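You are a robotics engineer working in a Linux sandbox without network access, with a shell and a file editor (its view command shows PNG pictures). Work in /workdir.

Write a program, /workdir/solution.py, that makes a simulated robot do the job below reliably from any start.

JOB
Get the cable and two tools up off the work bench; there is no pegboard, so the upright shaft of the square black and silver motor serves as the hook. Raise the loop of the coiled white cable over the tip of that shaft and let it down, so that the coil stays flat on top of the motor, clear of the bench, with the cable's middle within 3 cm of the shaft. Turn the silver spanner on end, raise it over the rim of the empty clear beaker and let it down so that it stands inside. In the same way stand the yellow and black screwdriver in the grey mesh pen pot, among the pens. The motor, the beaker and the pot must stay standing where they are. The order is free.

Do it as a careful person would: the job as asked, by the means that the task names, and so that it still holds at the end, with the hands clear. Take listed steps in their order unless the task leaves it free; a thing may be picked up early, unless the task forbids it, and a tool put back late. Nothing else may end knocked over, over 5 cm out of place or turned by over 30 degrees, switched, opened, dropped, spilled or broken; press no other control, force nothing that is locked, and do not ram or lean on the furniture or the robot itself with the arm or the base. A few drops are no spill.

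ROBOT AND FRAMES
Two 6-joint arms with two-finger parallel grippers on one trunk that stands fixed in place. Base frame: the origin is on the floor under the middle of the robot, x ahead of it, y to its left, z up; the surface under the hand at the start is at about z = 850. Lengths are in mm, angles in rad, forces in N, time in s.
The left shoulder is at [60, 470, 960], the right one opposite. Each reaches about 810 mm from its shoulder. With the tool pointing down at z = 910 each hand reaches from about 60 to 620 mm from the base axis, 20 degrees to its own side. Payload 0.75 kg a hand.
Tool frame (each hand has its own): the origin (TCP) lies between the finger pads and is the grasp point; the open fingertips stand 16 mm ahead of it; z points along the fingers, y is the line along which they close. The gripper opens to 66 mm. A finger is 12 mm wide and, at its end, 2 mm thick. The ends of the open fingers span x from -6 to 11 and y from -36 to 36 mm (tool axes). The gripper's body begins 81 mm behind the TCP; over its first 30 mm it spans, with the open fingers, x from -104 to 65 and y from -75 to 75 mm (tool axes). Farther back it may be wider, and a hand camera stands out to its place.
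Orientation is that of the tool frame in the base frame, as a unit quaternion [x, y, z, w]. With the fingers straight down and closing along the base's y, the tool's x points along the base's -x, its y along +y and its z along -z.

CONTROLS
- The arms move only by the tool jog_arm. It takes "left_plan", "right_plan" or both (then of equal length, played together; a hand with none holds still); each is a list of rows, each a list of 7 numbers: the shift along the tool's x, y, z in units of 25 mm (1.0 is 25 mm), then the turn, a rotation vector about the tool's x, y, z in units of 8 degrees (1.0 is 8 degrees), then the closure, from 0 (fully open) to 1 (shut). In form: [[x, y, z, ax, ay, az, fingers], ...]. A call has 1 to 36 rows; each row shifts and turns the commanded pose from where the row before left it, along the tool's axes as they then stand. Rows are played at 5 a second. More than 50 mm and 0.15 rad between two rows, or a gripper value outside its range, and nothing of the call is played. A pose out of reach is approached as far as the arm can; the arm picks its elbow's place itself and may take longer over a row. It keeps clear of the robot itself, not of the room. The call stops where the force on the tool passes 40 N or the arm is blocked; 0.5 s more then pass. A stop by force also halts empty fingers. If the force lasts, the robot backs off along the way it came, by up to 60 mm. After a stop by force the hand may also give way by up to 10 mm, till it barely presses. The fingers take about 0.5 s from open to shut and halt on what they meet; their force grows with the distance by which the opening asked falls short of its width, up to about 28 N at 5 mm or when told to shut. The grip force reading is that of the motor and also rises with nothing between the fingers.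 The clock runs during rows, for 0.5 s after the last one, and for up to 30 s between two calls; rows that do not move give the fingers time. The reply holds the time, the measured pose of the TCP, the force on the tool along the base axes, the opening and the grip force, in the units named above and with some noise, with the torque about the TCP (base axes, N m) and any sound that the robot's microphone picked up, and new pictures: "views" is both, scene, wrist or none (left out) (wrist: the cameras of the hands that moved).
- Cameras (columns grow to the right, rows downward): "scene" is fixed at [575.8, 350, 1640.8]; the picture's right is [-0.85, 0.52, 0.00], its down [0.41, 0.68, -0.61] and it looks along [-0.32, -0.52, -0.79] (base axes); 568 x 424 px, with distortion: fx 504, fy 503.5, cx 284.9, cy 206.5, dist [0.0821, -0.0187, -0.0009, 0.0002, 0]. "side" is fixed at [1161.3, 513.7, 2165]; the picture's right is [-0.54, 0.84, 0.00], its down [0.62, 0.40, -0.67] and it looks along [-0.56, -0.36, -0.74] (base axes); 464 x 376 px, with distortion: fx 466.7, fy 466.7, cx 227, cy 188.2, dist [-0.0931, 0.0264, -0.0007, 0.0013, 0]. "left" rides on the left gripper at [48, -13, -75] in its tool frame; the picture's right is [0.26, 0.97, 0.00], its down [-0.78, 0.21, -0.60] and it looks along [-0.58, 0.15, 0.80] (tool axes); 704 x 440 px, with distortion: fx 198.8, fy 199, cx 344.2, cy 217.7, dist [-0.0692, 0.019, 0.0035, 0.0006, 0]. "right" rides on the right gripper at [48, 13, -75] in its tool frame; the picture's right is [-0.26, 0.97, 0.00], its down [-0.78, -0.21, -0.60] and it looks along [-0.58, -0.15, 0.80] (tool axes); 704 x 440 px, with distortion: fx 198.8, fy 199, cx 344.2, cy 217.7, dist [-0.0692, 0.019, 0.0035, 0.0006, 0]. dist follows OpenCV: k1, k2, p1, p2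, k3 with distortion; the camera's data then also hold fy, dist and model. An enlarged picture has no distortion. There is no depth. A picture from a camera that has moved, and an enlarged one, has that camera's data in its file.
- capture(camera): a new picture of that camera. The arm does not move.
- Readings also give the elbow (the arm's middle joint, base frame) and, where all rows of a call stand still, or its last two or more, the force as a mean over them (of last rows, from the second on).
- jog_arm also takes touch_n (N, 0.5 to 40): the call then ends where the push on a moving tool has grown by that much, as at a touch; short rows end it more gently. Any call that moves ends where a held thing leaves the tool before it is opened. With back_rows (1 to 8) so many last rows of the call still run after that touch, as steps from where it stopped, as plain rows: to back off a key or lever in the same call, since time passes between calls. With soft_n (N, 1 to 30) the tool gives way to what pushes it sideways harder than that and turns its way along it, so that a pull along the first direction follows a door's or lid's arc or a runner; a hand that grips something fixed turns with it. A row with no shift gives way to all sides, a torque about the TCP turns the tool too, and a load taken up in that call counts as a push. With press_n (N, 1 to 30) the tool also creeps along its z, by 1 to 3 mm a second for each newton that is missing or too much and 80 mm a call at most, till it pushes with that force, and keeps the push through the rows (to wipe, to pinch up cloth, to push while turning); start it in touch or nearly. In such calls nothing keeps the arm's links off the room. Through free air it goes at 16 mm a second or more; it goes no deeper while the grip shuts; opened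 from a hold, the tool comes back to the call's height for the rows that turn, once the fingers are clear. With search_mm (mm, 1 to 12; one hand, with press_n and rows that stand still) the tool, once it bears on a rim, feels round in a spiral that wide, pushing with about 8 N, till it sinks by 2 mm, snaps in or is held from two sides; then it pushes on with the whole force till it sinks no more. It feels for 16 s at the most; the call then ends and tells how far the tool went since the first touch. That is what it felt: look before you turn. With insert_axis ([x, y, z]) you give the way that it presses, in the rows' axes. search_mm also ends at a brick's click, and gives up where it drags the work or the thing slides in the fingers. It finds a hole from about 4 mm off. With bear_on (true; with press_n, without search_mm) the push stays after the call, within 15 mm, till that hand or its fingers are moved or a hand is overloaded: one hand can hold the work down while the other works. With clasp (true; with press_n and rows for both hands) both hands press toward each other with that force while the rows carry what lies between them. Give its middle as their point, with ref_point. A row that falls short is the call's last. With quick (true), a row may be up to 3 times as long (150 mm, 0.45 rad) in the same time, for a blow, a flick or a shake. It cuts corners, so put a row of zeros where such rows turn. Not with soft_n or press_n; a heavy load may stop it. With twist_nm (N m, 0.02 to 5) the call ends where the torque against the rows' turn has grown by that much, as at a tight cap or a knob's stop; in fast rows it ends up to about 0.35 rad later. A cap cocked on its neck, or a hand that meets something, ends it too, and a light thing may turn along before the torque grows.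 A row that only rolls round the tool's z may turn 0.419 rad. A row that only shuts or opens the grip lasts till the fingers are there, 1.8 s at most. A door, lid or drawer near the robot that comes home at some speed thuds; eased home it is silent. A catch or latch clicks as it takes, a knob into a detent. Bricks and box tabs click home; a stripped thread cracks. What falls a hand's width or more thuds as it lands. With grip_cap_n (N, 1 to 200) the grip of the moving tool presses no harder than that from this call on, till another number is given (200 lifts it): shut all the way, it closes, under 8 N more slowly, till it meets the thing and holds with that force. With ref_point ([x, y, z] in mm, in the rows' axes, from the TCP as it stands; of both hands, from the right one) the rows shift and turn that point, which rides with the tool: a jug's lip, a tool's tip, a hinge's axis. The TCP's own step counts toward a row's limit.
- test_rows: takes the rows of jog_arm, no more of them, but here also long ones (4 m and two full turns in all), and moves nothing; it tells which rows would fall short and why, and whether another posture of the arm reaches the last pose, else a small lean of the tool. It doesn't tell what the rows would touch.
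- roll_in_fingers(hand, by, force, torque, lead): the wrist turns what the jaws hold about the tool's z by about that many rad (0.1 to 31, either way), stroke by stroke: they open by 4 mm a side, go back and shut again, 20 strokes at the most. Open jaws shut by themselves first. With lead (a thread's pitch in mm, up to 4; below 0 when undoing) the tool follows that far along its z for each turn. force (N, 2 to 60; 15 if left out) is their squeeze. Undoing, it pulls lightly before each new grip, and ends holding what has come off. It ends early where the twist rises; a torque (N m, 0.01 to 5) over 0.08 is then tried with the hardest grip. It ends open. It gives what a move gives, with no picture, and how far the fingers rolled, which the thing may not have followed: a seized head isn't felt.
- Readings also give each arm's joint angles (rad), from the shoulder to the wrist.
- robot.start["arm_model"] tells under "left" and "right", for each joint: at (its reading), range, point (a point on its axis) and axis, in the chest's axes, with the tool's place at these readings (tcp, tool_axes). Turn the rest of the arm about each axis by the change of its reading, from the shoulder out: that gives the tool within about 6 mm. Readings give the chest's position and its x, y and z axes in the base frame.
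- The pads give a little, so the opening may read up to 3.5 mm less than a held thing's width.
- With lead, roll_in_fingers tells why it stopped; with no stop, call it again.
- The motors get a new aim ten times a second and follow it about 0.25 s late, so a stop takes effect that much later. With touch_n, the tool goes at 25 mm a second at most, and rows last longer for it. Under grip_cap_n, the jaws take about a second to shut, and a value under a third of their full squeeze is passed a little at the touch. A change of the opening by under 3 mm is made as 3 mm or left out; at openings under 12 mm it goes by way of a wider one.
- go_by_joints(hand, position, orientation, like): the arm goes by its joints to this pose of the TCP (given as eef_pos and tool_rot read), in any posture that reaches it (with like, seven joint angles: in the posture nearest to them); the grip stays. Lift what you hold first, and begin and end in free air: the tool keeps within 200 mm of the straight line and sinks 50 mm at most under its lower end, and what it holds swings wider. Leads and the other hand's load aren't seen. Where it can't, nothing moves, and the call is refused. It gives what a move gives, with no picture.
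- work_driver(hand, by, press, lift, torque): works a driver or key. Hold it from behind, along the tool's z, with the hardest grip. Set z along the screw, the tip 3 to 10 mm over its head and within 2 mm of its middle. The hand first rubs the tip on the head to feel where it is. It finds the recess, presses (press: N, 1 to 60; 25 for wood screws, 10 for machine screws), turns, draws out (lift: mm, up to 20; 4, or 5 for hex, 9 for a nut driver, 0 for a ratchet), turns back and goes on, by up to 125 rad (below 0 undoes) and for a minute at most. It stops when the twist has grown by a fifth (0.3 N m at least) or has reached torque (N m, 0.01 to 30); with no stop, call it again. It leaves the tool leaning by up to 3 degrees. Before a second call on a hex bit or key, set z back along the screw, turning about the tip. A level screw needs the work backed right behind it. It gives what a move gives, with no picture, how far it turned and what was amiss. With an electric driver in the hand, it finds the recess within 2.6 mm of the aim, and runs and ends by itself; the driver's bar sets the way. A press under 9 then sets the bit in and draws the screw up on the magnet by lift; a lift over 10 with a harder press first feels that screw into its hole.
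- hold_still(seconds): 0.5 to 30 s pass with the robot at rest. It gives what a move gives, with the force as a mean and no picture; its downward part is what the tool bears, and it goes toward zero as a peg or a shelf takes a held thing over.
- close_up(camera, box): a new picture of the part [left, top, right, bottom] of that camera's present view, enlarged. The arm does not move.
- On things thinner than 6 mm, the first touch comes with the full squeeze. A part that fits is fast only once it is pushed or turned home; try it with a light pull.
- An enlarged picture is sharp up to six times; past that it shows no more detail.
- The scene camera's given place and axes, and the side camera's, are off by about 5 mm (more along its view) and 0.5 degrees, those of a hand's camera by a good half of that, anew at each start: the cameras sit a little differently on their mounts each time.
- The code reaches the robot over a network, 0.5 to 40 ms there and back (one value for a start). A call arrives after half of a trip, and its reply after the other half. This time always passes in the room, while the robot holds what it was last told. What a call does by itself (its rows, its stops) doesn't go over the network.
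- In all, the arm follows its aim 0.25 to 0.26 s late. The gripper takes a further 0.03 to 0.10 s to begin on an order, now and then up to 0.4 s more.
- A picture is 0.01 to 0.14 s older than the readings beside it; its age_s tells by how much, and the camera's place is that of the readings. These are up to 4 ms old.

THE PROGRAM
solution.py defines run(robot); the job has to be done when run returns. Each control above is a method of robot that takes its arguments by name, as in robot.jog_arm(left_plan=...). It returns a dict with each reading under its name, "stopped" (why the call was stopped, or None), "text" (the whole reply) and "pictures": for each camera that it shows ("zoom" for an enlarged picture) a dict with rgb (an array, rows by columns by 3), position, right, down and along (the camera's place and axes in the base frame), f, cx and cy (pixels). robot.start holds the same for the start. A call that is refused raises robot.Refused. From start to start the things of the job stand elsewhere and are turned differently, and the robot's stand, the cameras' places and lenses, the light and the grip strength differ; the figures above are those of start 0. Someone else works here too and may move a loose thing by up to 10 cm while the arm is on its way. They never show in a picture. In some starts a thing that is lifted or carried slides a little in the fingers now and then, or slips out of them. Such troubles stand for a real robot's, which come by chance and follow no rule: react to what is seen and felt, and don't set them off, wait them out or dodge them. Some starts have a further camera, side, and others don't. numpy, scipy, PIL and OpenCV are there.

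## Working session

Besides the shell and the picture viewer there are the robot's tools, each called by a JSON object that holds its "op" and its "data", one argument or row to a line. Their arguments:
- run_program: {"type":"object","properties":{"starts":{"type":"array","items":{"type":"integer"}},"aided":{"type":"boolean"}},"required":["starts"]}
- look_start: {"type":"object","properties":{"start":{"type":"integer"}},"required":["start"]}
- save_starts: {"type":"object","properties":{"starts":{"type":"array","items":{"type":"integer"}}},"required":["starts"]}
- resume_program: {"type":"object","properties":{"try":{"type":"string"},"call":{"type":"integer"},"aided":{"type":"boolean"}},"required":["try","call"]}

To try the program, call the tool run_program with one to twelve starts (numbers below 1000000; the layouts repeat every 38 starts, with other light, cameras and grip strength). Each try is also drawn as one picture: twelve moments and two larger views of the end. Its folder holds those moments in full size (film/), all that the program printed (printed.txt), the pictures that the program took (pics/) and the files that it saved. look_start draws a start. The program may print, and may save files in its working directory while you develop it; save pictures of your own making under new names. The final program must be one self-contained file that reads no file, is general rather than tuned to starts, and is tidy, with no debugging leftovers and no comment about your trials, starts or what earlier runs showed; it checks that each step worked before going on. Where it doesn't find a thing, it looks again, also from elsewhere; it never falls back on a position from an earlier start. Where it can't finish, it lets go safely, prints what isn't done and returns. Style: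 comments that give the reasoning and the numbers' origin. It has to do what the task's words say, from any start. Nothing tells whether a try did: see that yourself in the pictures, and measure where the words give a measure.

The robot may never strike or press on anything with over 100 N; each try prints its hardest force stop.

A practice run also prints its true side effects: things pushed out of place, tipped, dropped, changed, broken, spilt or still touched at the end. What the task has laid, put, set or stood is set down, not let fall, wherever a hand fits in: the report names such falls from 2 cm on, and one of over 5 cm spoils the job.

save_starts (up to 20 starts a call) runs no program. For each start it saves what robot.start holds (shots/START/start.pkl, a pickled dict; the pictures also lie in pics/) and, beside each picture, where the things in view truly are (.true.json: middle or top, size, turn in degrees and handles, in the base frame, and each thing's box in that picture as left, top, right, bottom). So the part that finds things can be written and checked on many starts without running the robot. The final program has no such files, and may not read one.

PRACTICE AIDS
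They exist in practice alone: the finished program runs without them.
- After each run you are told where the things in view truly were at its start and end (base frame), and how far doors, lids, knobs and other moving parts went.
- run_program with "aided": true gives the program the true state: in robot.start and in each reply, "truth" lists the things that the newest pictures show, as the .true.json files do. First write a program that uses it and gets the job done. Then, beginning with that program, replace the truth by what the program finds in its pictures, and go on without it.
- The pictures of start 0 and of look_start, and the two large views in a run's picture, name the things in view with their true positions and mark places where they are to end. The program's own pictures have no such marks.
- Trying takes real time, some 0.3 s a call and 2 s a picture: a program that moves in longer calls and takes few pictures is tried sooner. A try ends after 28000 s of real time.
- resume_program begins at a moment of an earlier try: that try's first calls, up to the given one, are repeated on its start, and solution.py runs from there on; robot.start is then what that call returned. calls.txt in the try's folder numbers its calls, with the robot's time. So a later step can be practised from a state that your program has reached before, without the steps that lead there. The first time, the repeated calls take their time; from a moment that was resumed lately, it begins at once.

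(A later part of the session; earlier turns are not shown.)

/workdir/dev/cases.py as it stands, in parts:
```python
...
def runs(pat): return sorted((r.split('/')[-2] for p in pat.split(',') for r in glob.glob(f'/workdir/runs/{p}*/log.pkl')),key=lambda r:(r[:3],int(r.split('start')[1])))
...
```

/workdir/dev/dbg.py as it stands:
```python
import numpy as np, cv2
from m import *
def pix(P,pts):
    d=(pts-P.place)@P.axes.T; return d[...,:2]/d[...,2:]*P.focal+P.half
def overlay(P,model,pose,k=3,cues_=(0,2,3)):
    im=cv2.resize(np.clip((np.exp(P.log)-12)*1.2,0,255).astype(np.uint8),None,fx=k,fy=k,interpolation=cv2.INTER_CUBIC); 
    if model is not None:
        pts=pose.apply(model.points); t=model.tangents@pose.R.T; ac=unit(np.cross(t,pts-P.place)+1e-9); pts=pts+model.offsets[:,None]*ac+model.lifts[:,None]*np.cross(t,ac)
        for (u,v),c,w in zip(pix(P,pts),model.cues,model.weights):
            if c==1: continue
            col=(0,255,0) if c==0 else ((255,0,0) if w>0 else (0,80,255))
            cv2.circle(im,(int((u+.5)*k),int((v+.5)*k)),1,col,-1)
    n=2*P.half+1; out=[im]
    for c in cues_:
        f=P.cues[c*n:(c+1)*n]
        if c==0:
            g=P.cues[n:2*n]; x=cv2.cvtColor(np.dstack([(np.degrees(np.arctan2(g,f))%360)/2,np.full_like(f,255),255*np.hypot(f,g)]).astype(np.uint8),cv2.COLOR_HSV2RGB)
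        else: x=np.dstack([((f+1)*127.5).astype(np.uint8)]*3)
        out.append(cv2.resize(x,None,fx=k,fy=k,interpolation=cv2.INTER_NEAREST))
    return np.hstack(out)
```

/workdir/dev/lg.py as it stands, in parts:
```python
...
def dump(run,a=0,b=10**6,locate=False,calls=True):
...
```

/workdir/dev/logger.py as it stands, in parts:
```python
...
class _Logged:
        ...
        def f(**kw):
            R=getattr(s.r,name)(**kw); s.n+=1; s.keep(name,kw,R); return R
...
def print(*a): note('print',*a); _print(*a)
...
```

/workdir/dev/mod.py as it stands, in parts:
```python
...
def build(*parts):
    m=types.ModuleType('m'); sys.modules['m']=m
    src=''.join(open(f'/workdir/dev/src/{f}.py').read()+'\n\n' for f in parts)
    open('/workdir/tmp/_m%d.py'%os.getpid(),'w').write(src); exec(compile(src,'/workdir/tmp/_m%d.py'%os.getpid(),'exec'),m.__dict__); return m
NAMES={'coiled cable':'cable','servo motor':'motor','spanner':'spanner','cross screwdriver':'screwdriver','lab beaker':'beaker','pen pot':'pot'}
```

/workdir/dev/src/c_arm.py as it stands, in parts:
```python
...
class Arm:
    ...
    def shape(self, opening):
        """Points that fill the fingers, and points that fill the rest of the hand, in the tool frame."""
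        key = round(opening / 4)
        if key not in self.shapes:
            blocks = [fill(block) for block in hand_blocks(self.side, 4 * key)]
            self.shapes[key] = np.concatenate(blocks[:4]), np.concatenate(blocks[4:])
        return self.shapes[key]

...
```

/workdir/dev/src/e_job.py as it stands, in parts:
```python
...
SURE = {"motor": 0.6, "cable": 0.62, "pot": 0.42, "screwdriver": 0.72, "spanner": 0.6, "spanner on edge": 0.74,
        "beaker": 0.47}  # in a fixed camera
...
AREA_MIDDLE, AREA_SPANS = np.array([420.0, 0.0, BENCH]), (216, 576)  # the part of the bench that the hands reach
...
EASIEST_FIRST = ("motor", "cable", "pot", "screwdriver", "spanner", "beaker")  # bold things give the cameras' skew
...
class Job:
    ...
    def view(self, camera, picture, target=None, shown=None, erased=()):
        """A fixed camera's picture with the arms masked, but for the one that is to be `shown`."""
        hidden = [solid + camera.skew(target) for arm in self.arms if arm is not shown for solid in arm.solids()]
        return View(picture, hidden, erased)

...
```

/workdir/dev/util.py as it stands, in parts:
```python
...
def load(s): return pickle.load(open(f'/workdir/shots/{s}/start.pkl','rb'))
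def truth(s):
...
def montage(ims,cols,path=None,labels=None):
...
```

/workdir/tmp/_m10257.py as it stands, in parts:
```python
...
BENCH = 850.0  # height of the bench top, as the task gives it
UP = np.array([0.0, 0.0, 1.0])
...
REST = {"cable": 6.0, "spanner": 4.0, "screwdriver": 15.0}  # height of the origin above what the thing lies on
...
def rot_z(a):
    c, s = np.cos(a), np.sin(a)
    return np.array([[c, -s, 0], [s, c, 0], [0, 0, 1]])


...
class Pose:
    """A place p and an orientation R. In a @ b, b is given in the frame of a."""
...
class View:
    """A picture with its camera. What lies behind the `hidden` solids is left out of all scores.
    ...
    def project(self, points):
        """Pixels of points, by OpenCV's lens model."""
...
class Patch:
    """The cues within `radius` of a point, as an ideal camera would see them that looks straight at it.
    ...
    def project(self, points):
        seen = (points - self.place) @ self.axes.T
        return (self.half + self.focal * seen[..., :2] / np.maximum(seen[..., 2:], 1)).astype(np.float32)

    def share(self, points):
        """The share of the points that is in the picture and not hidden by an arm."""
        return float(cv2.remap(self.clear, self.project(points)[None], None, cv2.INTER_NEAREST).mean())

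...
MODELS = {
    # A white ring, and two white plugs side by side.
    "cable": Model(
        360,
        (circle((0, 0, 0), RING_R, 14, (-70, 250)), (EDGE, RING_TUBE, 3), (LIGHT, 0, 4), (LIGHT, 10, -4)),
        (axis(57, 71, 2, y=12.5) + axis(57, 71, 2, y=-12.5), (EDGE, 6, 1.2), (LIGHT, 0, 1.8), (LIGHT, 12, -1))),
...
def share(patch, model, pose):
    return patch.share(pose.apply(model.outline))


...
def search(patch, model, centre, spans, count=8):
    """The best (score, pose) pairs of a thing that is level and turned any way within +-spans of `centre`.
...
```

```bash
cd /workdir; python - <<'E'
import cv2,glob,numpy as np
fs=sorted(glob.glob('runs/025_start138/pics/*.png'))
print(len(fs)); print([f.split('/')[-1] for f in fs[:70]])
a=cv2.imread('runs/025_start138/pics/004_scene.png'); b=cv2.imread('runs/025_start138/pics/005_side.png')
b=cv2.resize(b,(int(b.shape[1]*a.shape[0]/b.shape[0]),a.shape[0]))
cv2.imwrite('tmp/v.png',cv2.resize(np.hstack([a,b]),None,fx=1.5,fy=1.5))
E
```

```text
248
['000_left.png', '000_right.png', '000_scene.png', '000_side.png', '004_scene.png', '005_side.png', '006_zoom.png', '008_zoom.png', '011_scene.png', '012_side.png', '013_right.png', '018_right.png', '025_right.png', '032_zoom.png', '033_zoom.png', '036_zoom.png', '037_zoom.png', '044_zoom.png', '045_zoom.png', '055_zoom.png', '056_zoom.png', '057_scene.png', '058_side.png', '059_zoom.png', '061_zoom.png', '062_zoom.png', '063_zoom.png', '064_zoom.png', '066_zoom.png', '068_scene.png', '069_side.png', '070_left.png', '076_scene.png', '077_side.png', '078_left.png', '083_scene.png', '084_side.png', '085_right.png', '090_scene.png', '091_side.png', '092_right.png', '096_zoom.png', '097_zoom.png', '098_scene.png', '099_side.png', '100_zoom.png', '101_zoom.png', '102_zoom.png',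 '104_zoom.png', '105_zoom.png', '106_zoom.png', '110_scene.png', '111_side.png', '112_left.png', '117_scene.png', '118_side.png', '119_left.png', '124_scene.png', '125_side.png', '126_right.png', '131_scene.png', '132_side.png', '133_right.png', '136_zoom.png', '137_zoom.png', '138_scene.png', '139_side.png', '140_zoom.png', '141_zoom.png', '142_zoom.png']
```

View /workdir/tmp/v.png

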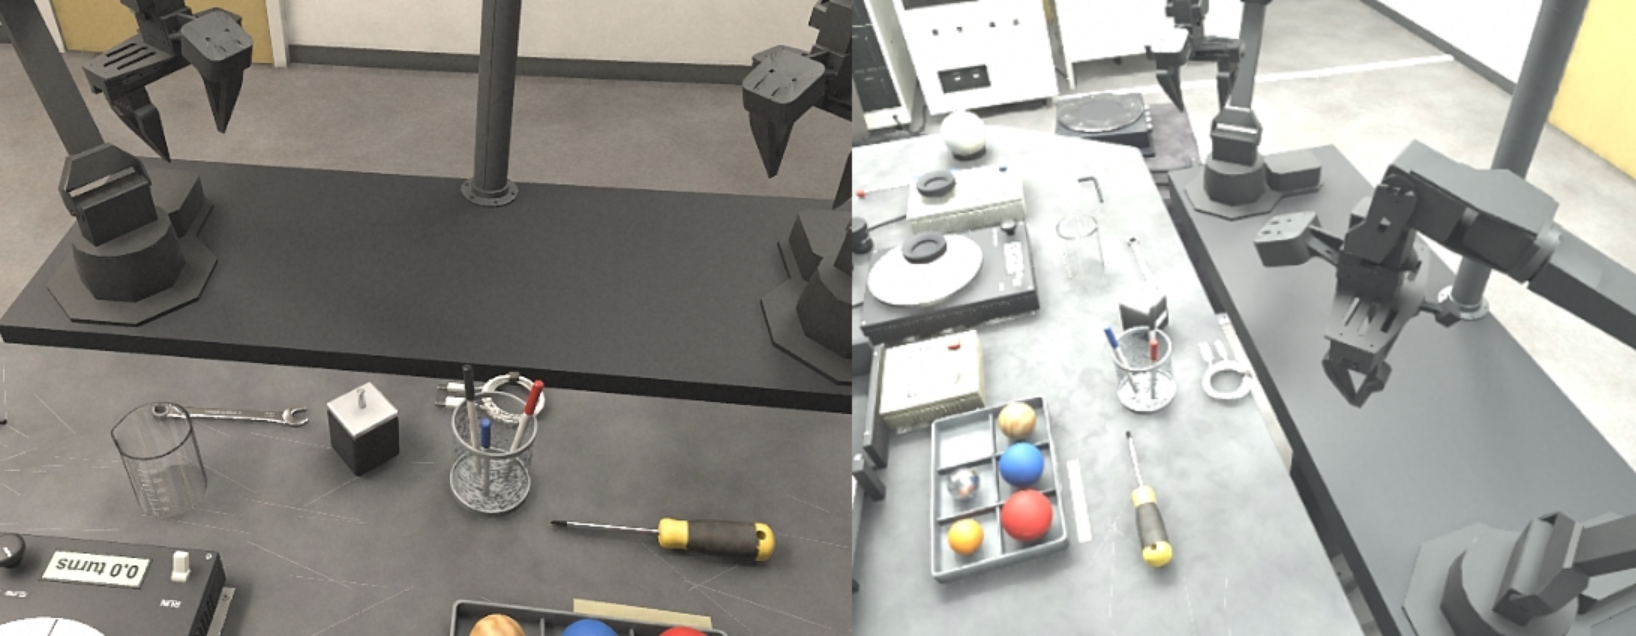

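{"op": "save_starts", "data": {
  "starts": [200,201,202,203,204,205,206,207,208,209,210,211,212,213,214,215,216,217,218,219]
}}

```text
shots/200: start.pkl, pics/000_scene.true.json, pics/000_right.true.json, pics/000_left.true.json, pics/000_side.true.json
shots/201: start.pkl, pics/000_scene.true.json, pics/000_right.true.json, pics/000_left.true.json, pics/000_side.true.json
shots/202: start.pkl, pics/000_scene.true.json, pics/000_right.true.json, pics/000_left.true.json, pics/000_side.true.json
shots/203: start.pkl, pics/000_scene.true.json, pics/000_right.true.json, pics/000_left.true.json, pics/000_side.true.json
shots/204: start.pkl, pics/000_scene.true.json, pics/000_right.true.json, pics/000_left.true.json, pics/000_side.true.json
shots/205: start.pkl, pics/000_scene.true.json, pics/000_right.true.json, pics/000_left.true.json, pics/000_side.true.json
shots/206: start.pkl, pics/000_scene.true.json, pics/000_right.true.json, pics/000_left.true.json, pics/000_side.true.json
shots/207: start.pkl, pics/000_scene.true.json, pics/000_right.true.json, pics/000_left.true.json, pics/000_side.true.json
shots/208: start.pkl, pics/000_scene.true.json, pics/000_right.true.json, pics/000_left.true.json, pics/000_side.true.json
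shots/209: start.pkl, pics/000_scene.true.json, pics/000_right.true.json, pics/000_left.true.json, pics/000_side.true.json
shots/210: start.pkl, pics/000_scene.true.json, pics/000_right.true.json, pics/000_left.true.json, pics/000_side.true.json
shots/211: start.pkl, pics/000_scene.true.json, pics/000_right.true.json, pics/000_left.true.json, pics/000_side.true.json
shots/212: start.pkl, pics/000_scene.true.json, pics/000_right.true.json, pics/000_left.true.json, pics/000_side.true.json
shots/213: start.pkl, pics/000_scene.true.json, pics/000_right.true.json, pics/000_left.true.json, pics/000_side.true.json
shots/214: start.pkl, pics/000_scene.true.json, pics/000_right.true.json, pics/000_left.true.json, pics/000_side.true.json
shots/215: start.pkl, pics/000_scene.true.json, pics/000_right.true.json, pics/000_left.true.json, pics/000_side.true.json
shots/216: start.pkl, pics/000_scene.true.json, pics/000_right.true.json, pics/000_left.true.json, pics/000_side.true.json
shots/217: start.pkl, pics/000_scene.true.json, pics/000_right.true.json, pics/000_left.true.json, pics/000_side.true.json
shots/218: start.pkl, pics/000_scene.true.json, pics/000_right.true.json, pics/000_left.true.json, pics/000_side.true.json
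shots/219: start.pkl, pics/000_scene.true.json, pics/000_right.true.json, pics/000_left.true.json, pics/000_side.true.json
```

```bash
cd /workdir/dev; cat util.py mod.py; cat lg.py
```

```text
import pickle, json, numpy as np, cv2, glob, os
def load(s): return pickle.load(open(f'/workdir/shots/{s}/start.pkl','rb'))
def truth(s):
    T={}
    for f in sorted(glob.glob(f'/workdir/shots/{s}/pics/*.true.json')):
        for t in json.load(open(f))['things']:
            n=t['name']
            if 'top' in t: n+=' top'
            if n=='ballpoint pen':
                T.setdefault('pens',{})[tuple(t['centre'])]=t
            else: T[n]=t
    return T
def montage(ims,cols,path=None,labels=None):
    h=max(i.shape[0] for i in ims); w=max(i.shape[1] for i in ims)
    rows=(len(ims)+cols-1)//cols
    M=np.zeros((rows*h,cols*w,3),np.uint8)
    for k,i in enumerate(ims):
        if i.ndim==2: i=np.dstack([i]*3)
        i=np.ascontiguousarray(i).copy()
        if labels is not None: cv2.putText(i,str(labels[k]),(3,14),cv2.FONT_HERSHEY_SIMPLEX,0.5,(0,255,0),1)
        M[k//cols*h:k//cols*h+i.shape[0],k%cols*w:k%cols*w+i.shape[1]]=i
    if path: cv2.imwrite(path,M[:,:,::-1])
    return M
from scipy.spatial.transform import Rotation as Rot
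def proj(c,P):
    d=np.asarray(P,float)-c['position']; z=d@c['along']; x=d@c['right']/z; y=d@c['down']/z
    if 'dist' in c:
        k1,k2,p1,p2,k3=c['dist']; r2=x*x+y*y; g=1+k1*r2+k2*r2*r2+k3*r2**3
        x,y=x*g+2*p1*x*y+p2*(r2+2*x*x), y*g+p1*(r2+2*y*y)+2*p2*x*y
    return np.stack([c['cx']+c['f']*x,c['cy']+c.get('fy',c['f'])*y],-1)
def corners(t):
    s=np.array(t['size'])/2; R=Rot.from_euler('z',t['yaw'],degrees=True)
    return R.apply([[a*s[0],b*s[1],c*s[2]] for a in (-1,1) for b in (-1,1) for c in (-1,1)])+t['centre']
import types,sys,os
def build(*parts):
    m=types.ModuleType('m'); sys.modules['m']=m
    src=''.join(open(f'/workdir/dev/src/{f}.py').read()+'\n\n' for f in parts)
    open('/workdir/tmp/_m%d.py'%os.getpid(),'w').write(src); exec(compile(src,'/workdir/tmp/_m%d.py'%os.getpid(),'exec'),m.__dict__); return m
NAMES={'coiled cable':'cable','servo motor':'motor','spanner':'spanner','cross screwdriver':'screwdriver','lab beaker':'beaker','pen pot':'pot'}
import pickle, numpy as np, cv2, sys
from util import *
from mod import NAMES
np.set_printoptions(suppress=True,precision=1,linewidth=220)
def loadlog(run):
    L=pickle.load(open(f'/workdir/runs/{run}/log.pkl','rb'))
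    for e in L:
        if 'R' not in e: continue
        for c,p in e['R']['pictures'].items():
            p['rgb']=cv2.imdecode(p['rgb'],cv2.IMREAD_COLOR)
            for k in('position','right','down','along'): p[k]=np.array(p[k],float)
    return L
def fm(w):
    if isinstance(w,dict) and 'view' in w: return 'P'
    if isinstance(w,dict):
        R=w['R']; x=R[:,0]
        return '<%s az%d el%d>'%(' '.join('%.0f'%v for v in w['p']),np.degrees(np.arctan2(x[1],x[0])),np.degrees(np.arcsin(np.clip(x[2],-1,1))))
    if isinstance(w,list): return '['+' '.join(fm(x) for x in w)+']'
    if isinstance(w,(float,np.floating)): return '%.2f'%w
    return str(w)
def dump(run,a=0,b=10**6,locate=False,calls=True):
    n=0; T={}
    for e in loadlog(run):
        n=e.get('n',n)
        if 'R' in e:
            for t in e['R'].get('truth',[]):
                if t['name'] in NAMES and 'centre' in t: T[NAMES[t['name']]]=t
        if not a<=n<=b: continue
        if e['name']=='note':
            w=e['words']
            if w[0]=='locate' and not locate: continue
            t=T.get(w[1]) if isinstance(w[1],str) else None
            print('     #',' '.join(fm(x) for x in w),'' if t is None else ' TRUE %s %d'%(np.array(t['centre']).round().astype(int),t['yaw']))
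        elif not calls: continue
        elif e['name']=='jog_arm':
            s='left' if 'left_plan' in e['kw'] else 'right'; P=np.array(e['kw'][s+'_plan']); R=e['R']
            print(n,'t%.0f'%R['time'],s[0],len(P),'P' if 'press_n' in e['kw'] else '','d%.0f'%np.linalg.norm(P[:,:3].sum(0)*25),'c%.2f'%P[-1,6],np.array(R[s+'_eef_pos']),'w',R[s+'_gripper_width'],'F',np.array(R[s+'_contact_force']),(R['stopped'] or '')[:70])
        else: print(n,e['name'],*e['kw'].values())
if __name__=='__main__':
    a=sys.argv[2:]; dump(sys.argv[1],*map(int,a[:2]),locate='l' in a,calls='q' not in a)
```

{"op": "save_starts", "data": {
  "starts": [220,221,222,223,224,225,226,227,228,229,230,231,232,233,234,235,236,237,238,239]
}}

```text
shots/220: start.pkl, pics/000_scene.true.json, pics/000_right.true.json, pics/000_left.true.json, pics/000_side.true.json
shots/221: start.pkl, pics/000_scene.true.json, pics/000_right.true.json, pics/000_left.true.json, pics/000_side.true.json
shots/222: start.pkl, pics/000_scene.true.json, pics/000_right.true.json, pics/000_left.true.json, pics/000_side.true.json
shots/223: start.pkl, pics/000_scene.true.json, pics/000_right.true.json, pics/000_left.true.json, pics/000_side.true.json
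shots/224: start.pkl, pics/000_scene.true.json, pics/000_right.true.json, pics/000_left.true.json, pics/000_side.true.json
shots/225: start.pkl, pics/000_scene.true.json, pics/000_right.true.json, pics/000_left.true.json, pics/000_side.true.json
shots/226: start.pkl, pics/000_scene.true.json, pics/000_right.true.json, pics/000_left.true.json, pics/000_side.true.json
shots/227: start.pkl, pics/000_scene.true.json, pics/000_right.true.json, pics/000_left.true.json, pics/000_side.true.json
shots/228: start.pkl, pics/000_scene.true.json, pics/000_right.true.json, pics/000_left.true.json, pics/000_side.true.json
shots/229: start.pkl, pics/000_scene.true.json, pics/000_right.true.json, pics/000_left.true.json, pics/000_side.true.json
shots/230: start.pkl, pics/000_scene.true.json, pics/000_right.true.json, pics/000_left.true.json, pics/000_side.true.json
shots/231: start.pkl, pics/000_scene.true.json, pics/000_right.true.json, pics/000_left.true.json, pics/000_side.true.json
shots/232: start.pkl, pics/000_scene.true.json, pics/000_right.true.json, pics/000_left.true.json, pics/000_side.true.json
shots/233: start.pkl, pics/000_scene.true.json, pics/000_right.true.json, pics/000_left.true.json, pics/000_side.true.json
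shots/234: start.pkl, pics/000_scene.true.json, pics/000_right.true.json, pics/000_left.true.json, pics/000_side.true.json
shots/235: start.pkl, pics/000_scene.true.json, pics/000_right.true.json, pics/000_left.true.json, pics/000_side.true.json
shots/236: start.pkl, pics/000_scene.true.json, pics/000_right.true.json, pics/000_left.true.json, pics/000_side.true.json
shots/237: start.pkl, pics/000_scene.true.json, pics/000_right.true.json, pics/000_left.true.json, pics/000_side.true.json
shots/238: start.pkl, pics/000_scene.true.json, pics/000_right.true.json, pics/000_left.true.json, pics/000_side.true.json
shots/239: start.pkl, pics/000_scene.true.json, pics/000_right.true.json, pics/000_left.true.json, pics/000_side.true.json
```

{"op": "save_starts", "data": {
  "starts": [240,241,242,243,244,245,246,247,248,249,250,251,252,253,254,255,256,257,258,259]
}}

```text
shots/240: start.pkl, pics/000_scene.true.json, pics/000_right.true.json, pics/000_left.true.json, pics/000_side.true.json
shots/241: start.pkl, pics/000_scene.true.json, pics/000_right.true.json, pics/000_left.true.json, pics/000_side.true.json
shots/242: start.pkl, pics/000_scene.true.json, pics/000_right.true.json, pics/000_left.true.json, pics/000_side.true.json
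shots/243: start.pkl, pics/000_scene.true.json, pics/000_right.true.json, pics/000_left.true.json, pics/000_side.true.json
shots/244: start.pkl, pics/000_scene.true.json, pics/000_right.true.json, pics/000_left.true.json, pics/000_side.true.json
shots/245: start.pkl, pics/000_scene.true.json, pics/000_right.true.json, pics/000_left.true.json, pics/000_side.true.json
shots/246: start.pkl, pics/000_scene.true.json, pics/000_right.true.json, pics/000_left.true.json, pics/000_side.true.json
shots/247: start.pkl, pics/000_scene.true.json, pics/000_right.true.json, pics/000_left.true.json, pics/000_side.true.json
shots/248: start.pkl, pics/000_scene.true.json, pics/000_right.true.json, pics/000_left.true.json, pics/000_side.true.json
shots/249: start.pkl, pics/000_scene.true.json, pics/000_right.true.json, pics/000_left.true.json, pics/000_side.true.json
shots/250: start.pkl, pics/000_scene.true.json, pics/000_right.true.json, pics/000_left.true.json, pics/000_side.true.json
shots/251: start.pkl, pics/000_scene.true.json, pics/000_right.true.json, pics/000_left.true.json, pics/000_side.true.json
shots/252: start.pkl, pics/000_scene.true.json, pics/000_right.true.json, pics/000_left.true.json, pics/000_side.true.json
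shots/253: start.pkl, pics/000_scene.true.json, pics/000_right.true.json, pics/000_left.true.json, pics/000_side.true.json
shots/254: start.pkl, pics/000_scene.true.json, pics/000_right.true.json, pics/000_left.true.json, pics/000_side.true.json
shots/255: start.pkl, pics/000_scene.true.json, pics/000_right.true.json, pics/000_left.true.json, pics/000_side.true.json
shots/256: start.pkl, pics/000_scene.true.json, pics/000_right.true.json, pics/000_left.true.json, pics/000_side.true.json
shots/257: start.pkl, pics/000_scene.true.json, pics/000_right.true.json, pics/000_left.true.json, pics/000_side.true.json
shots/258: start.pkl, pics/000_scene.true.json, pics/000_right.true.json, pics/000_left.true.json, pics/000_side.true.json
shots/259: start.pkl, pics/000_scene.true.json, pics/000_right.true.json, pics/000_left.true.json, pics/000_side.true.json
```

{"op": "save_starts", "data": {
  "starts": [260,261,262,263,264,265,266,267,268,269,270,271,272,273,274,275,138]
}}

```text
shots/260: start.pkl, pics/000_scene.true.json, pics/000_right.true.json, pics/000_left.true.json, pics/000_side.true.json
shots/261: start.pkl, pics/000_scene.true.json, pics/000_right.true.json, pics/000_left.true.json, pics/000_side.true.json
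shots/262: start.pkl, pics/000_scene.true.json, pics/000_right.true.json, pics/000_left.true.json, pics/000_side.true.json
shots/263: start.pkl, pics/000_scene.true.json, pics/000_right.true.json, pics/000_left.true.json, pics/000_side.true.json
shots/264: start.pkl, pics/000_scene.true.json, pics/000_right.true.json, pics/000_left.true.json, pics/000_side.true.json
shots/265: start.pkl, pics/000_scene.true.json, pics/000_right.true.json, pics/000_left.true.json, pics/000_side.true.json
shots/266: start.pkl, pics/000_scene.true.json, pics/000_right.true.json, pics/000_left.true.json, pics/000_side.true.json
shots/267: start.pkl, pics/000_scene.true.json, pics/000_right.true.json, pics/000_left.true.json, pics/000_side.true.json
shots/268: start.pkl, pics/000_scene.true.json, pics/000_right.true.json, pics/000_left.true.json, pics/000_side.true.json
shots/269: start.pkl, pics/000_scene.true.json, pics/000_right.true.json, pics/000_left.true.json, pics/000_side.true.json
shots/270: start.pkl, pics/000_scene.true.json, pics/000_right.true.json, pics/000_left.true.json, pics/000_side.true.json
shots/271: start.pkl, pics/000_scene.true.json, pics/000_right.true.json, pics/000_left.true.json, pics/000_side.true.json
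shots/272: start.pkl, pics/000_scene.true.json, pics/000_right.true.json, pics/000_left.true.json, pics/000_side.true.json
shots/273: start.pkl, pics/000_scene.true.json, pics/000_right.true.json, pics/000_left.true.json, pics/000_side.true.json
shots/274: start.pkl, pics/000_scene.true.json, pics/000_right.true.json, pics/000_left.true.json, pics/000_side.true.json
shots/275: start.pkl, pics/000_scene.true.json, pics/000_right.true.json, pics/000_left.true.json, pics/000_side.true.json
shots/138: start.pkl, pics/000_scene.true.json, pics/000_right.true.json, pics/000_left.true.json, pics/000_side.true.json
```

```bash
cd /workdir/dev; cat > ev2.py <<'E'
import os; os.environ['OPENBLAS_NUM_THREADS']='1'
import time,sys,multiprocessing as mp
from util import *
from mod import *
build('a_geom','b_see','c_arm','d_plan','e_job'); from m import *
cv2.setNumThreads(1)
class Rob:
    def __init__(s,S): s.start=S
def tpose(T,n):
    k=[k for k,v in NAMES.items() if v==n][0]
    if k not in T: return None
    t=T[k]; y=np.radians(t['yaw']); off={'cable':-21.5,'beaker':2}.get(n,0)
    return Pose(np.array([t['centre'][0]+off*np.cos(y),t['centre'][1]+off*np.sin(y),BENCH+REST.get(n,0)]),rot_z(y+(np.pi if n=='spanner' else 0)))
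def one(s):
    S=load(s); T=truth(s); J=Job(Rob(S)); out={}
    for cam in J.cameras:
        P=Patch(J.view(cam,S['pictures'][cam.name]),AREA_MIDDLE+40*UP,700)
        for n in EASIEST_FIRST:
            tp=tpose(T,n)
            C=search(P,MODELS[n],AREA_MIDDLE+REST.get(n,0)*UP,AREA_SPANS,10)
            out[n,cam.name]=dict(tp=None if tp is None else (tp.p,tp.R),vis=0 if tp is None else share(P,MODELS[n],tp),C=[(c,p.p,p.R) for c,p in C])
    return s,out
if __name__=='__main__':
    starts=eval(sys.argv[1])
    with mp.Pool(2) as p: R=p.map(one,starts,1)
    pickle.dump(R,open('/workdir/tmp/ev2.pkl','wb'))
E
cat > ev2r.py <<'E'
from ev2 import *
R=pickle.load(open('/workdir/tmp/ev2.pkl','rb'))
for n in EASIEST_FIRST:
    tab={}
    for cam in('scene','side'):
        rows=[]
        for s,o in R:
            d=o.get((n,cam))
            if d is None or d['tp'] is None: continue
            g=[c for c,p,_ in d['C'] if np.linalg.norm(p-d['tp'][0])<35]; b=[(c,p) for c,p,_ in d['C'] if np.linalg.norm(p-d['tp'][0])>=35]
            rows.append((s,d['vis'],g[0] if g else 0,b[0][0] if b else 0)); tab[s,cam]=rows[-1][1:]
        a=np.array(rows); v=a[a[:,1]>0.9]
        print(n,cam,'vis',len(v),'of',len(a),'true',np.percentile(v[:,2],[0,5,10,50,100]).round(2),'false',np.percentile(a[:,3],[50,90,100]).round(2),'sure',SURE[n])
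    print('  missed by both:',[(s,np.round(tab[s,'scene'],2).tolist(),np.round(tab[s,'side'],2).tolist()) for s,_ in R if (s,'scene') in tab and max(tab[s,'scene'][1],tab[s,'side'][1])<SURE[n]+0.02])
    print('  scene only   :',[(s,np.round(tab[s,'scene'],2).tolist()) for s,_ in R if (s,'scene') in tab and tab[s,'scene'][1]<SURE[n]+0.02])
E
time python ev2.py 'list(range(200,276))+[138]'; python ev2r.py
```

```text
Still running in the background as job /tmp/bash_jobs.1000/b19d413d7868 (pid 11559).
```

```bash
cat /tmp/bash_jobs.1000/b19d413d7868/stdout /tmp/bash_jobs.1000/b19d413d7868/stderr
```

```text
motor scene vis 77 of 77 true [0.57 0.65 0.78 0.87 0.97] false [0.43 0.48 0.55] sure 0.6
motor side vis 74 of 77 true [0.   0.76 0.78 0.85 0.94] false [0.43 0.48 0.51] sure 0.6
  missed by both: []
  scene only   : [(218, [1.0, 0.57, 0.46]), (228, [1.0, 0.61, 0.41])]
cable scene vis 76 of 77 true [0.61 0.83 0.86 0.96 1.09] false [0.41 0.48 0.52] sure 0.62
cable side vis 74 of 77 true [0.58 0.81 0.86 0.94 1.07] false [0.4  0.46 0.49] sure 0.62
  missed by both: []
  scene only   : [(209, [1.0, 0.61, 0.39]), (253, [0.61, 0.57, 0.4])]
pot scene vis 76 of 76 true [0.53 0.56 0.58 0.64 0.71] false [0.27 0.32 0.4 ] sure 0.42
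pot side vis 75 of 76 true [0.37 0.49 0.53 0.61 0.68] false [0.26 0.34 0.35] sure 0.42
  missed by both: []
  scene only   : []
screwdriver scene vis 74 of 77 true [0.52 0.64 0.7  0.95 1.01] false [0.54 0.63 0.75] sure 0.72
screwdriver side vis 73 of 77 true [0.51 0.64 0.72 0.94 1.  ] false [0.53 0.61 0.71] sure 0.72
  missed by both: []
  scene only   : [(202, [1.0, 0.74, 0.46]), (206, [1.0, 0.64, 0.53]), (212, [1.0, 0.62, 0.43]), (217, [1.0, 0.59, 0.46]), (225, [1.0, 0.52, 0.58]), (234, [1.0, 0.68, 0.57]), (241, [1.0, 0.68, 0.51]), (242, [1.0, 0.7, 0.59]), (244, [1.0, 0.72, 0.56]), (261, [1.0, 0.6, 0.66]), (269, [1.0, 0.72, 0.43])]
spanner scene vis 73 of 77 true [0.46 0.56 0.6  0.73 0.85] false [0.48 0.53 0.59] sure 0.6
spanner side vis 69 of 77 true [0.   0.48 0.52 0.71 0.81] false [0.46 0.51 0.55] sure 0.6
  missed by both: [(200, [1.0, 0.6, 0.46], [0.8, 0.53, 0.48]), (260, [1.0, 0.53, 0.45], [0.68, 0.43, 0.45]), (271, [1.0, 0.5, 0.48], [1.0, 0.38, 0.44]), (138, [1.0, 0.59, 0.45], [1.0, 0.0, 0.43])]
  scene only   : [(200, [1.0, 0.6, 0.46]), (209, [1.0, 0.6, 0.49]), (218, [1.0, 0.46, 0.48]), (225, [0.51, 0.0, 0.54]), (251, [1.0, 0.48, 0.44]), (260, [1.0, 0.53, 0.45]), (264, [1.0, 0.6, 0.49]), (271, [1.0, 0.5, 0.48]), (272, [1.0, 0.57, 0.57]), (138, [1.0, 0.59, 0.45])]
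beaker scene vis 75 of 76 true [0.34 0.4  0.46 0.65 0.76] false [0.37 0.43 0.5 ] sure 0.47
beaker side vis 74 of 76 true [0.31 0.36 0.38 0.57 0.75] false [0.34 0.4  0.44] sure 0.47
  missed by both: [(243, [1.0, 0.46, 0.34], [0.08, 0.0, 0.28])]
  scene only   : [(201, [1.0, 0.44, 0.38]), (205, [1.0, 0.34, 0.39]), (218, [1.0, 0.36, 0.27]), (225, [0.7, 0.0, 0.34]), (227, [1.0, 0.41, 0.41]), (228, [1.0, 0.34, 0.31]), (229, [1.0, 0.46, 0.39]), (243, [1.0, 0.46, 0.34]), (257, [1.0, 0.41, 0.4]), (271, [1.0, 0.48, 0.3]), (272, [1.0, 0.38, 0.28])]

real	11m1.634s
user	21m30.190s
sys	0m4.787s
```

```bash
cd /workdir/dev; cat > crops.py <<'E'
from ev2 import *
R=dict(pickle.load(open('/workdir/tmp/ev2.pkl','rb')))
n=sys.argv[1]; k=int(sys.argv[2]); rows=[]
for s,o in R.items():
    for cam in('scene','side'):
        d=o.get((n,cam))
        if d is None or d['tp'] is None or d['vis']<0.9: continue
        g=[c for c,p,_ in d['C'] if np.linalg.norm(p-d['tp'][0])<35]
        rows.append((g[0] if g else 0,s,cam,d['tp'][0]))
rows.sort(key=lambda r:r[0]); ims=[];L=[]
for sc,s,cam,p in rows[:k]:
    pic=load(s)['pictures'][cam]; v=View(pic); c=v.project(p+(40*UP if n in('beaker','pot','motor') else 0)); h=125*v.focal[0]/np.linalg.norm(p-v.place)*(0.75 if n in('beaker','pot','motor','cable') else 1)
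    M=np.array([[h/130,0,c[0]-h],[0,h/130,c[1]-h]])
    ims.append(cv2.warpAffine(pic['rgb'],M,(260,260),flags=cv2.WARP_INVERSE_MAP|cv2.INTER_CUBIC)); L.append('%d %s %.2f'%(s,cam,sc))
montage(ims,6,'/workdir/tmp/v.png',L)
E
python crops.py screwdriver 18
```

```text
(no output)
```

View /workdir/tmp/v.png

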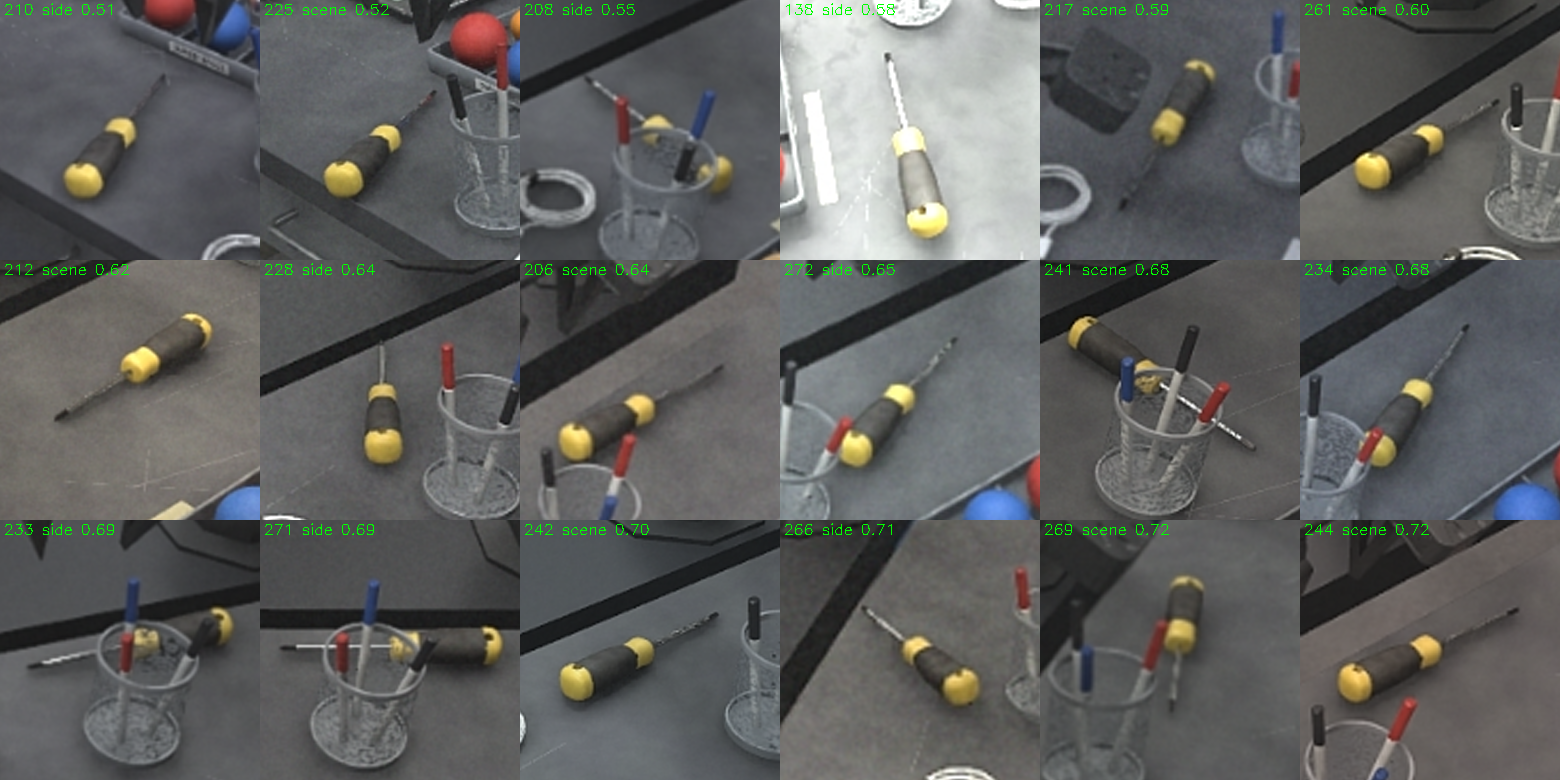

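```bash
cd /workdir/dev; python crops.py spanner 24; cp ../tmp/v.png ../tmp/v1.png; python crops.py beaker 18
```

```text
(no output)
```

View /workdir/tmp/v1.png

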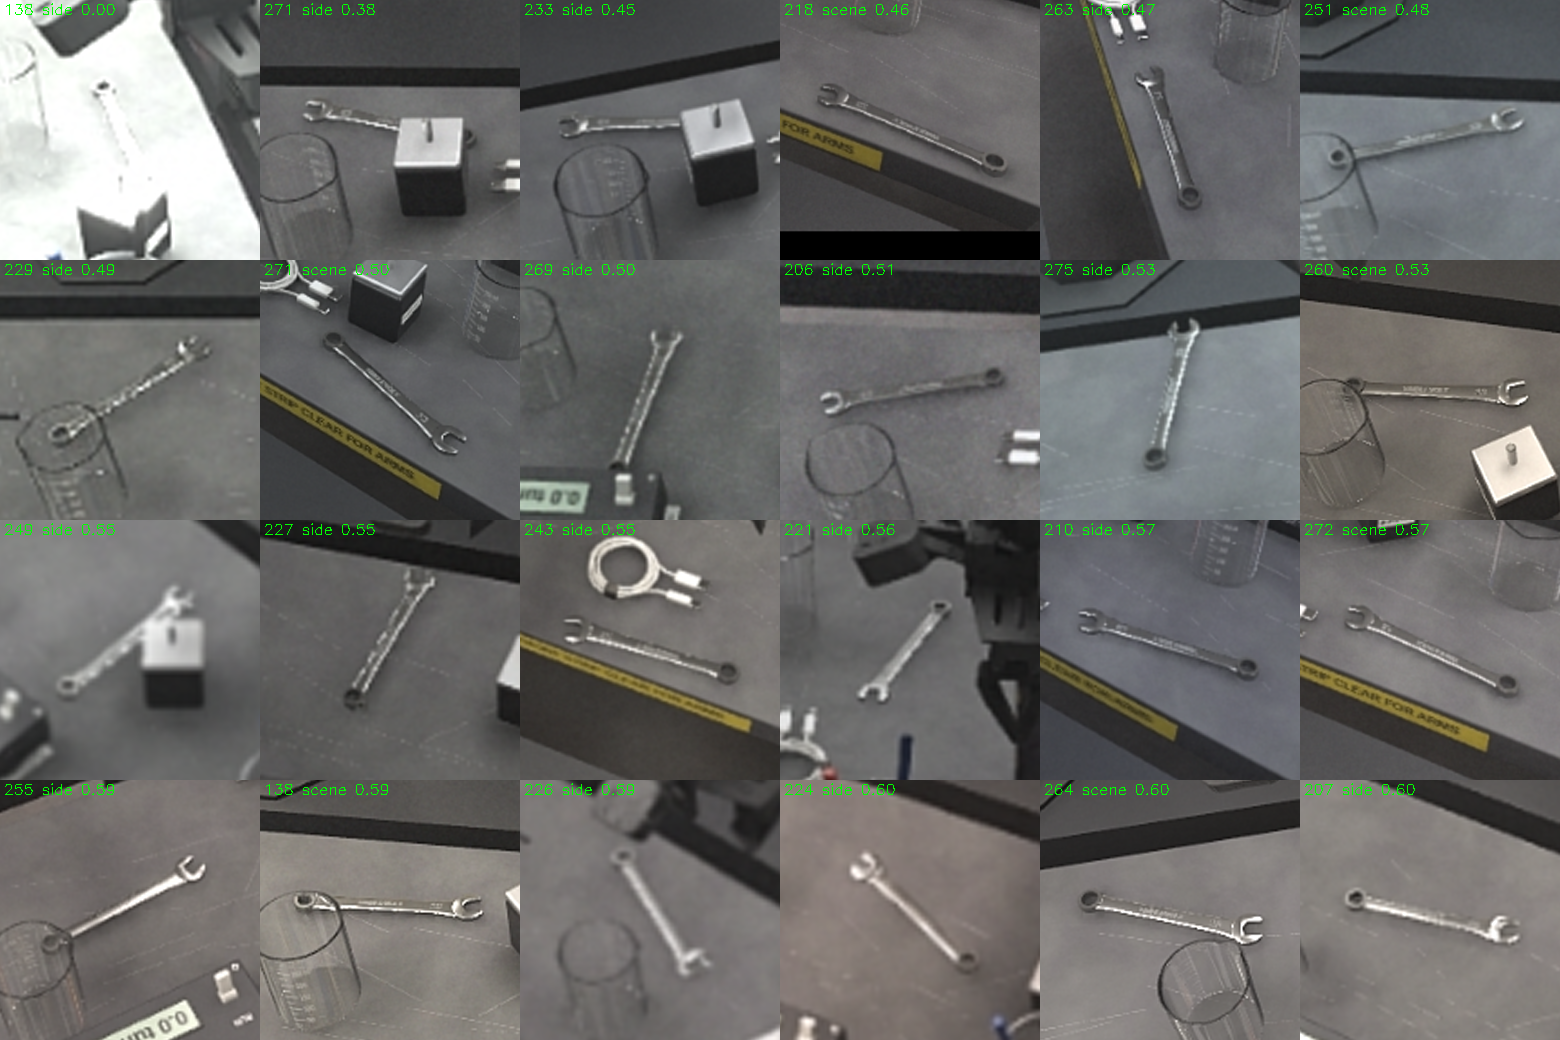

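View /workdir/tmp/v.png

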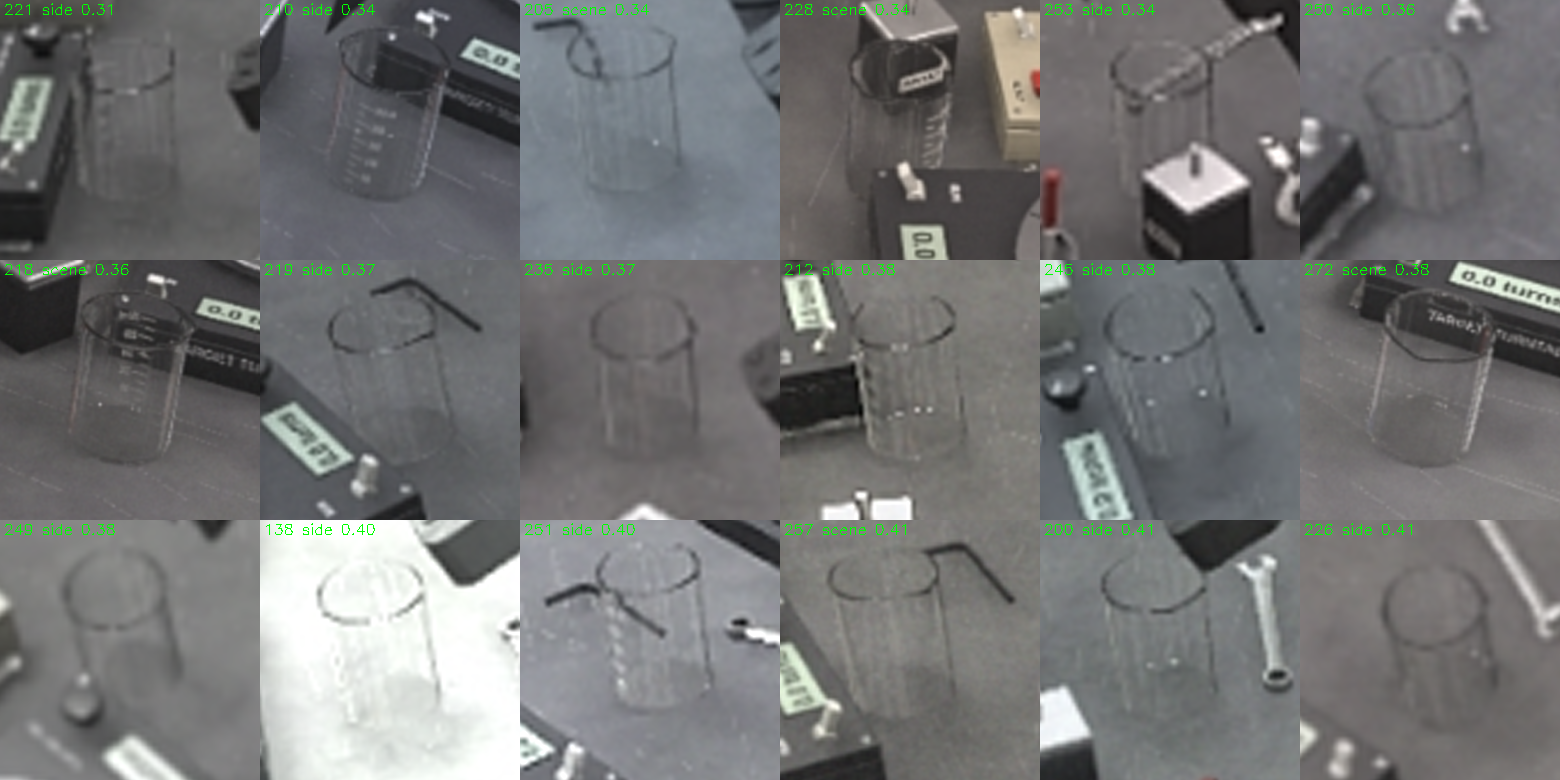

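```bash
cd /workdir/dev; cat tune.py; ls -d ../runs/*/log.pkl | cut -d/ -f3 | cut -c1-3 | uniq -c | tr '\n' ' '; du -sh ../runs ../tmp; df -h /workdir | tail -1; free -g | head -2; python -c "import sklearn" 
```

```text
from evglob import *
from scipy.optimize import minimize
R=pickle.load(open(sys.argv[1] if sys.argv[1:] else '/workdir/tmp/ev.pkl','rb')); CN=['EDGE','X','LIGHT','SHINE','SHADE','YELLOW','CAP']
for n in R[0][2]:
    M=MODELS[n]; F=[f for r in R if r[2][n][0] for f in r[2][n][6]]; X=np.array([f[1] for f in F]); y=np.array([f[0] for f in F])*2.-1
    w0=np.array([m[2] for m in M.marks],float); w0=w0/w0[w0>0].sum(); cw=np.where(y>0,3,1)
    def loss(p): return (cw*np.logaddexp(0,-y*14*(X@p[:-1]-p[-1]))).sum()+60*((p[:-1]-w0)**2).sum()
    p=minimize(loss,np.append(w0,.6)).x; sc=p[:-1][p[:-1]>0].sum()
    print(n,'thr',round(p[-1]/sc,2))
    for m,a,b,t,f in zip(M.marks,w0,p/sc,X[y>0].T,X[y<0].T): print('   %-6s %4.1f  w %5.2f -> %5.2f   true %5.2f±%.2f false %5.2f±%.2f'%(CN[m[0]],m[1],a,b,t.mean(),t.std(),f.mean(),f.std()))
    for w in(w0,p[:-1]/sc): s=X@w; print('   true',np.sort(s[y>0])[:8].round(2),np.median(s[y>0]).round(2),'false',np.sort(s[y<0])[::-1][:8].round(2))
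      1 003       2 004       2 005       2 006       4 008      12 009       1 010      12 011       8 012       8 013      10 014      10 015      10 016       8 017       1 018      10 019      10 020      10 021       1 022      10 025 6.0G	../runs
1.2G	../tmp
/dev/vda        252G  9.3G   72G  12% /
               total        used        free      shared  buff/cache   available
Mem:               3           0           3           0           0           3Traceback (most recent call last):
  File "<string>", line 1, in <module>
    import sklearn
ModuleNotFoundError: No module named 'sklearn'
```

```bash
cd /workdir/dev; python - <<'E'
from cases import *
import collections
for r in ['012','014','016','018','019','020','021','022','023','024','025']:
    rs=runs(r); c=collections.Counter(); tr=0
    for run in rs[:1]:
        L=pickle.load(open(f'/workdir/runs/{run}/log.pkl','rb'))
        tr=sum('truth' in e.get('R',{}) for e in L)
        for e in L:
            if 'R' in e: c.update(e['R']['pictures'].keys())
    print(r,len(rs),tr,dict(c),[x.split('start')[1] for x in rs])
E
```

```text
012 8 258 {'scene': 19, 'right': 1, 'left': 28, 'side': 19, 'zoom': 18} ['4', '5', '10', '12', '22', '26', '31', '34']
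014 10 155 {'scene': 9, 'right': 7, 'left': 7, 'side': 9, 'zoom': 30} ['0', '4', '6', '7', '11', '13', '15', '25', '31', '37']
016 10 49 {'scene': 3, 'right': 1, 'left': 5, 'side': 1, 'zoom': 6} ['4', '19', '20', '23', '25', '28', '29', '30', '33', '35']
018 1 39 {'scene': 3, 'zoom': 4, 'left': 3} ['19']
019 10 190 {'scene': 11, 'right': 7, 'left': 10, 'side': 11, 'zoom': 44} ['1', '2', '3', '8', '9', '14', '18', '21', '24', '27']
020 10 164 {'scene': 10, 'right': 11, 'left': 6, 'side': 1, 'zoom': 27} ['5', '10', '12', '18', '22', '26', '30', '32', '34', '36']
021 10 138 {'scene': 7, 'right': 7, 'left': 4, 'side': 7, 'zoom': 30} ['3', '6', '7', '11', '13', '22', '26', '30', '33', '34']
022 1 43 {'scene': 3, 'side': 2, 'zoom': 8, 'right': 3} ['34']
023 0 0 {} []
024 0 0 {} []
025 10 160 {'scene': 9, 'right': 9, 'left': 4, 'side': 9, 'zoom': 38} ['114', '122', '132', '135', '138', '141', '145', '146', '150', '151']
```

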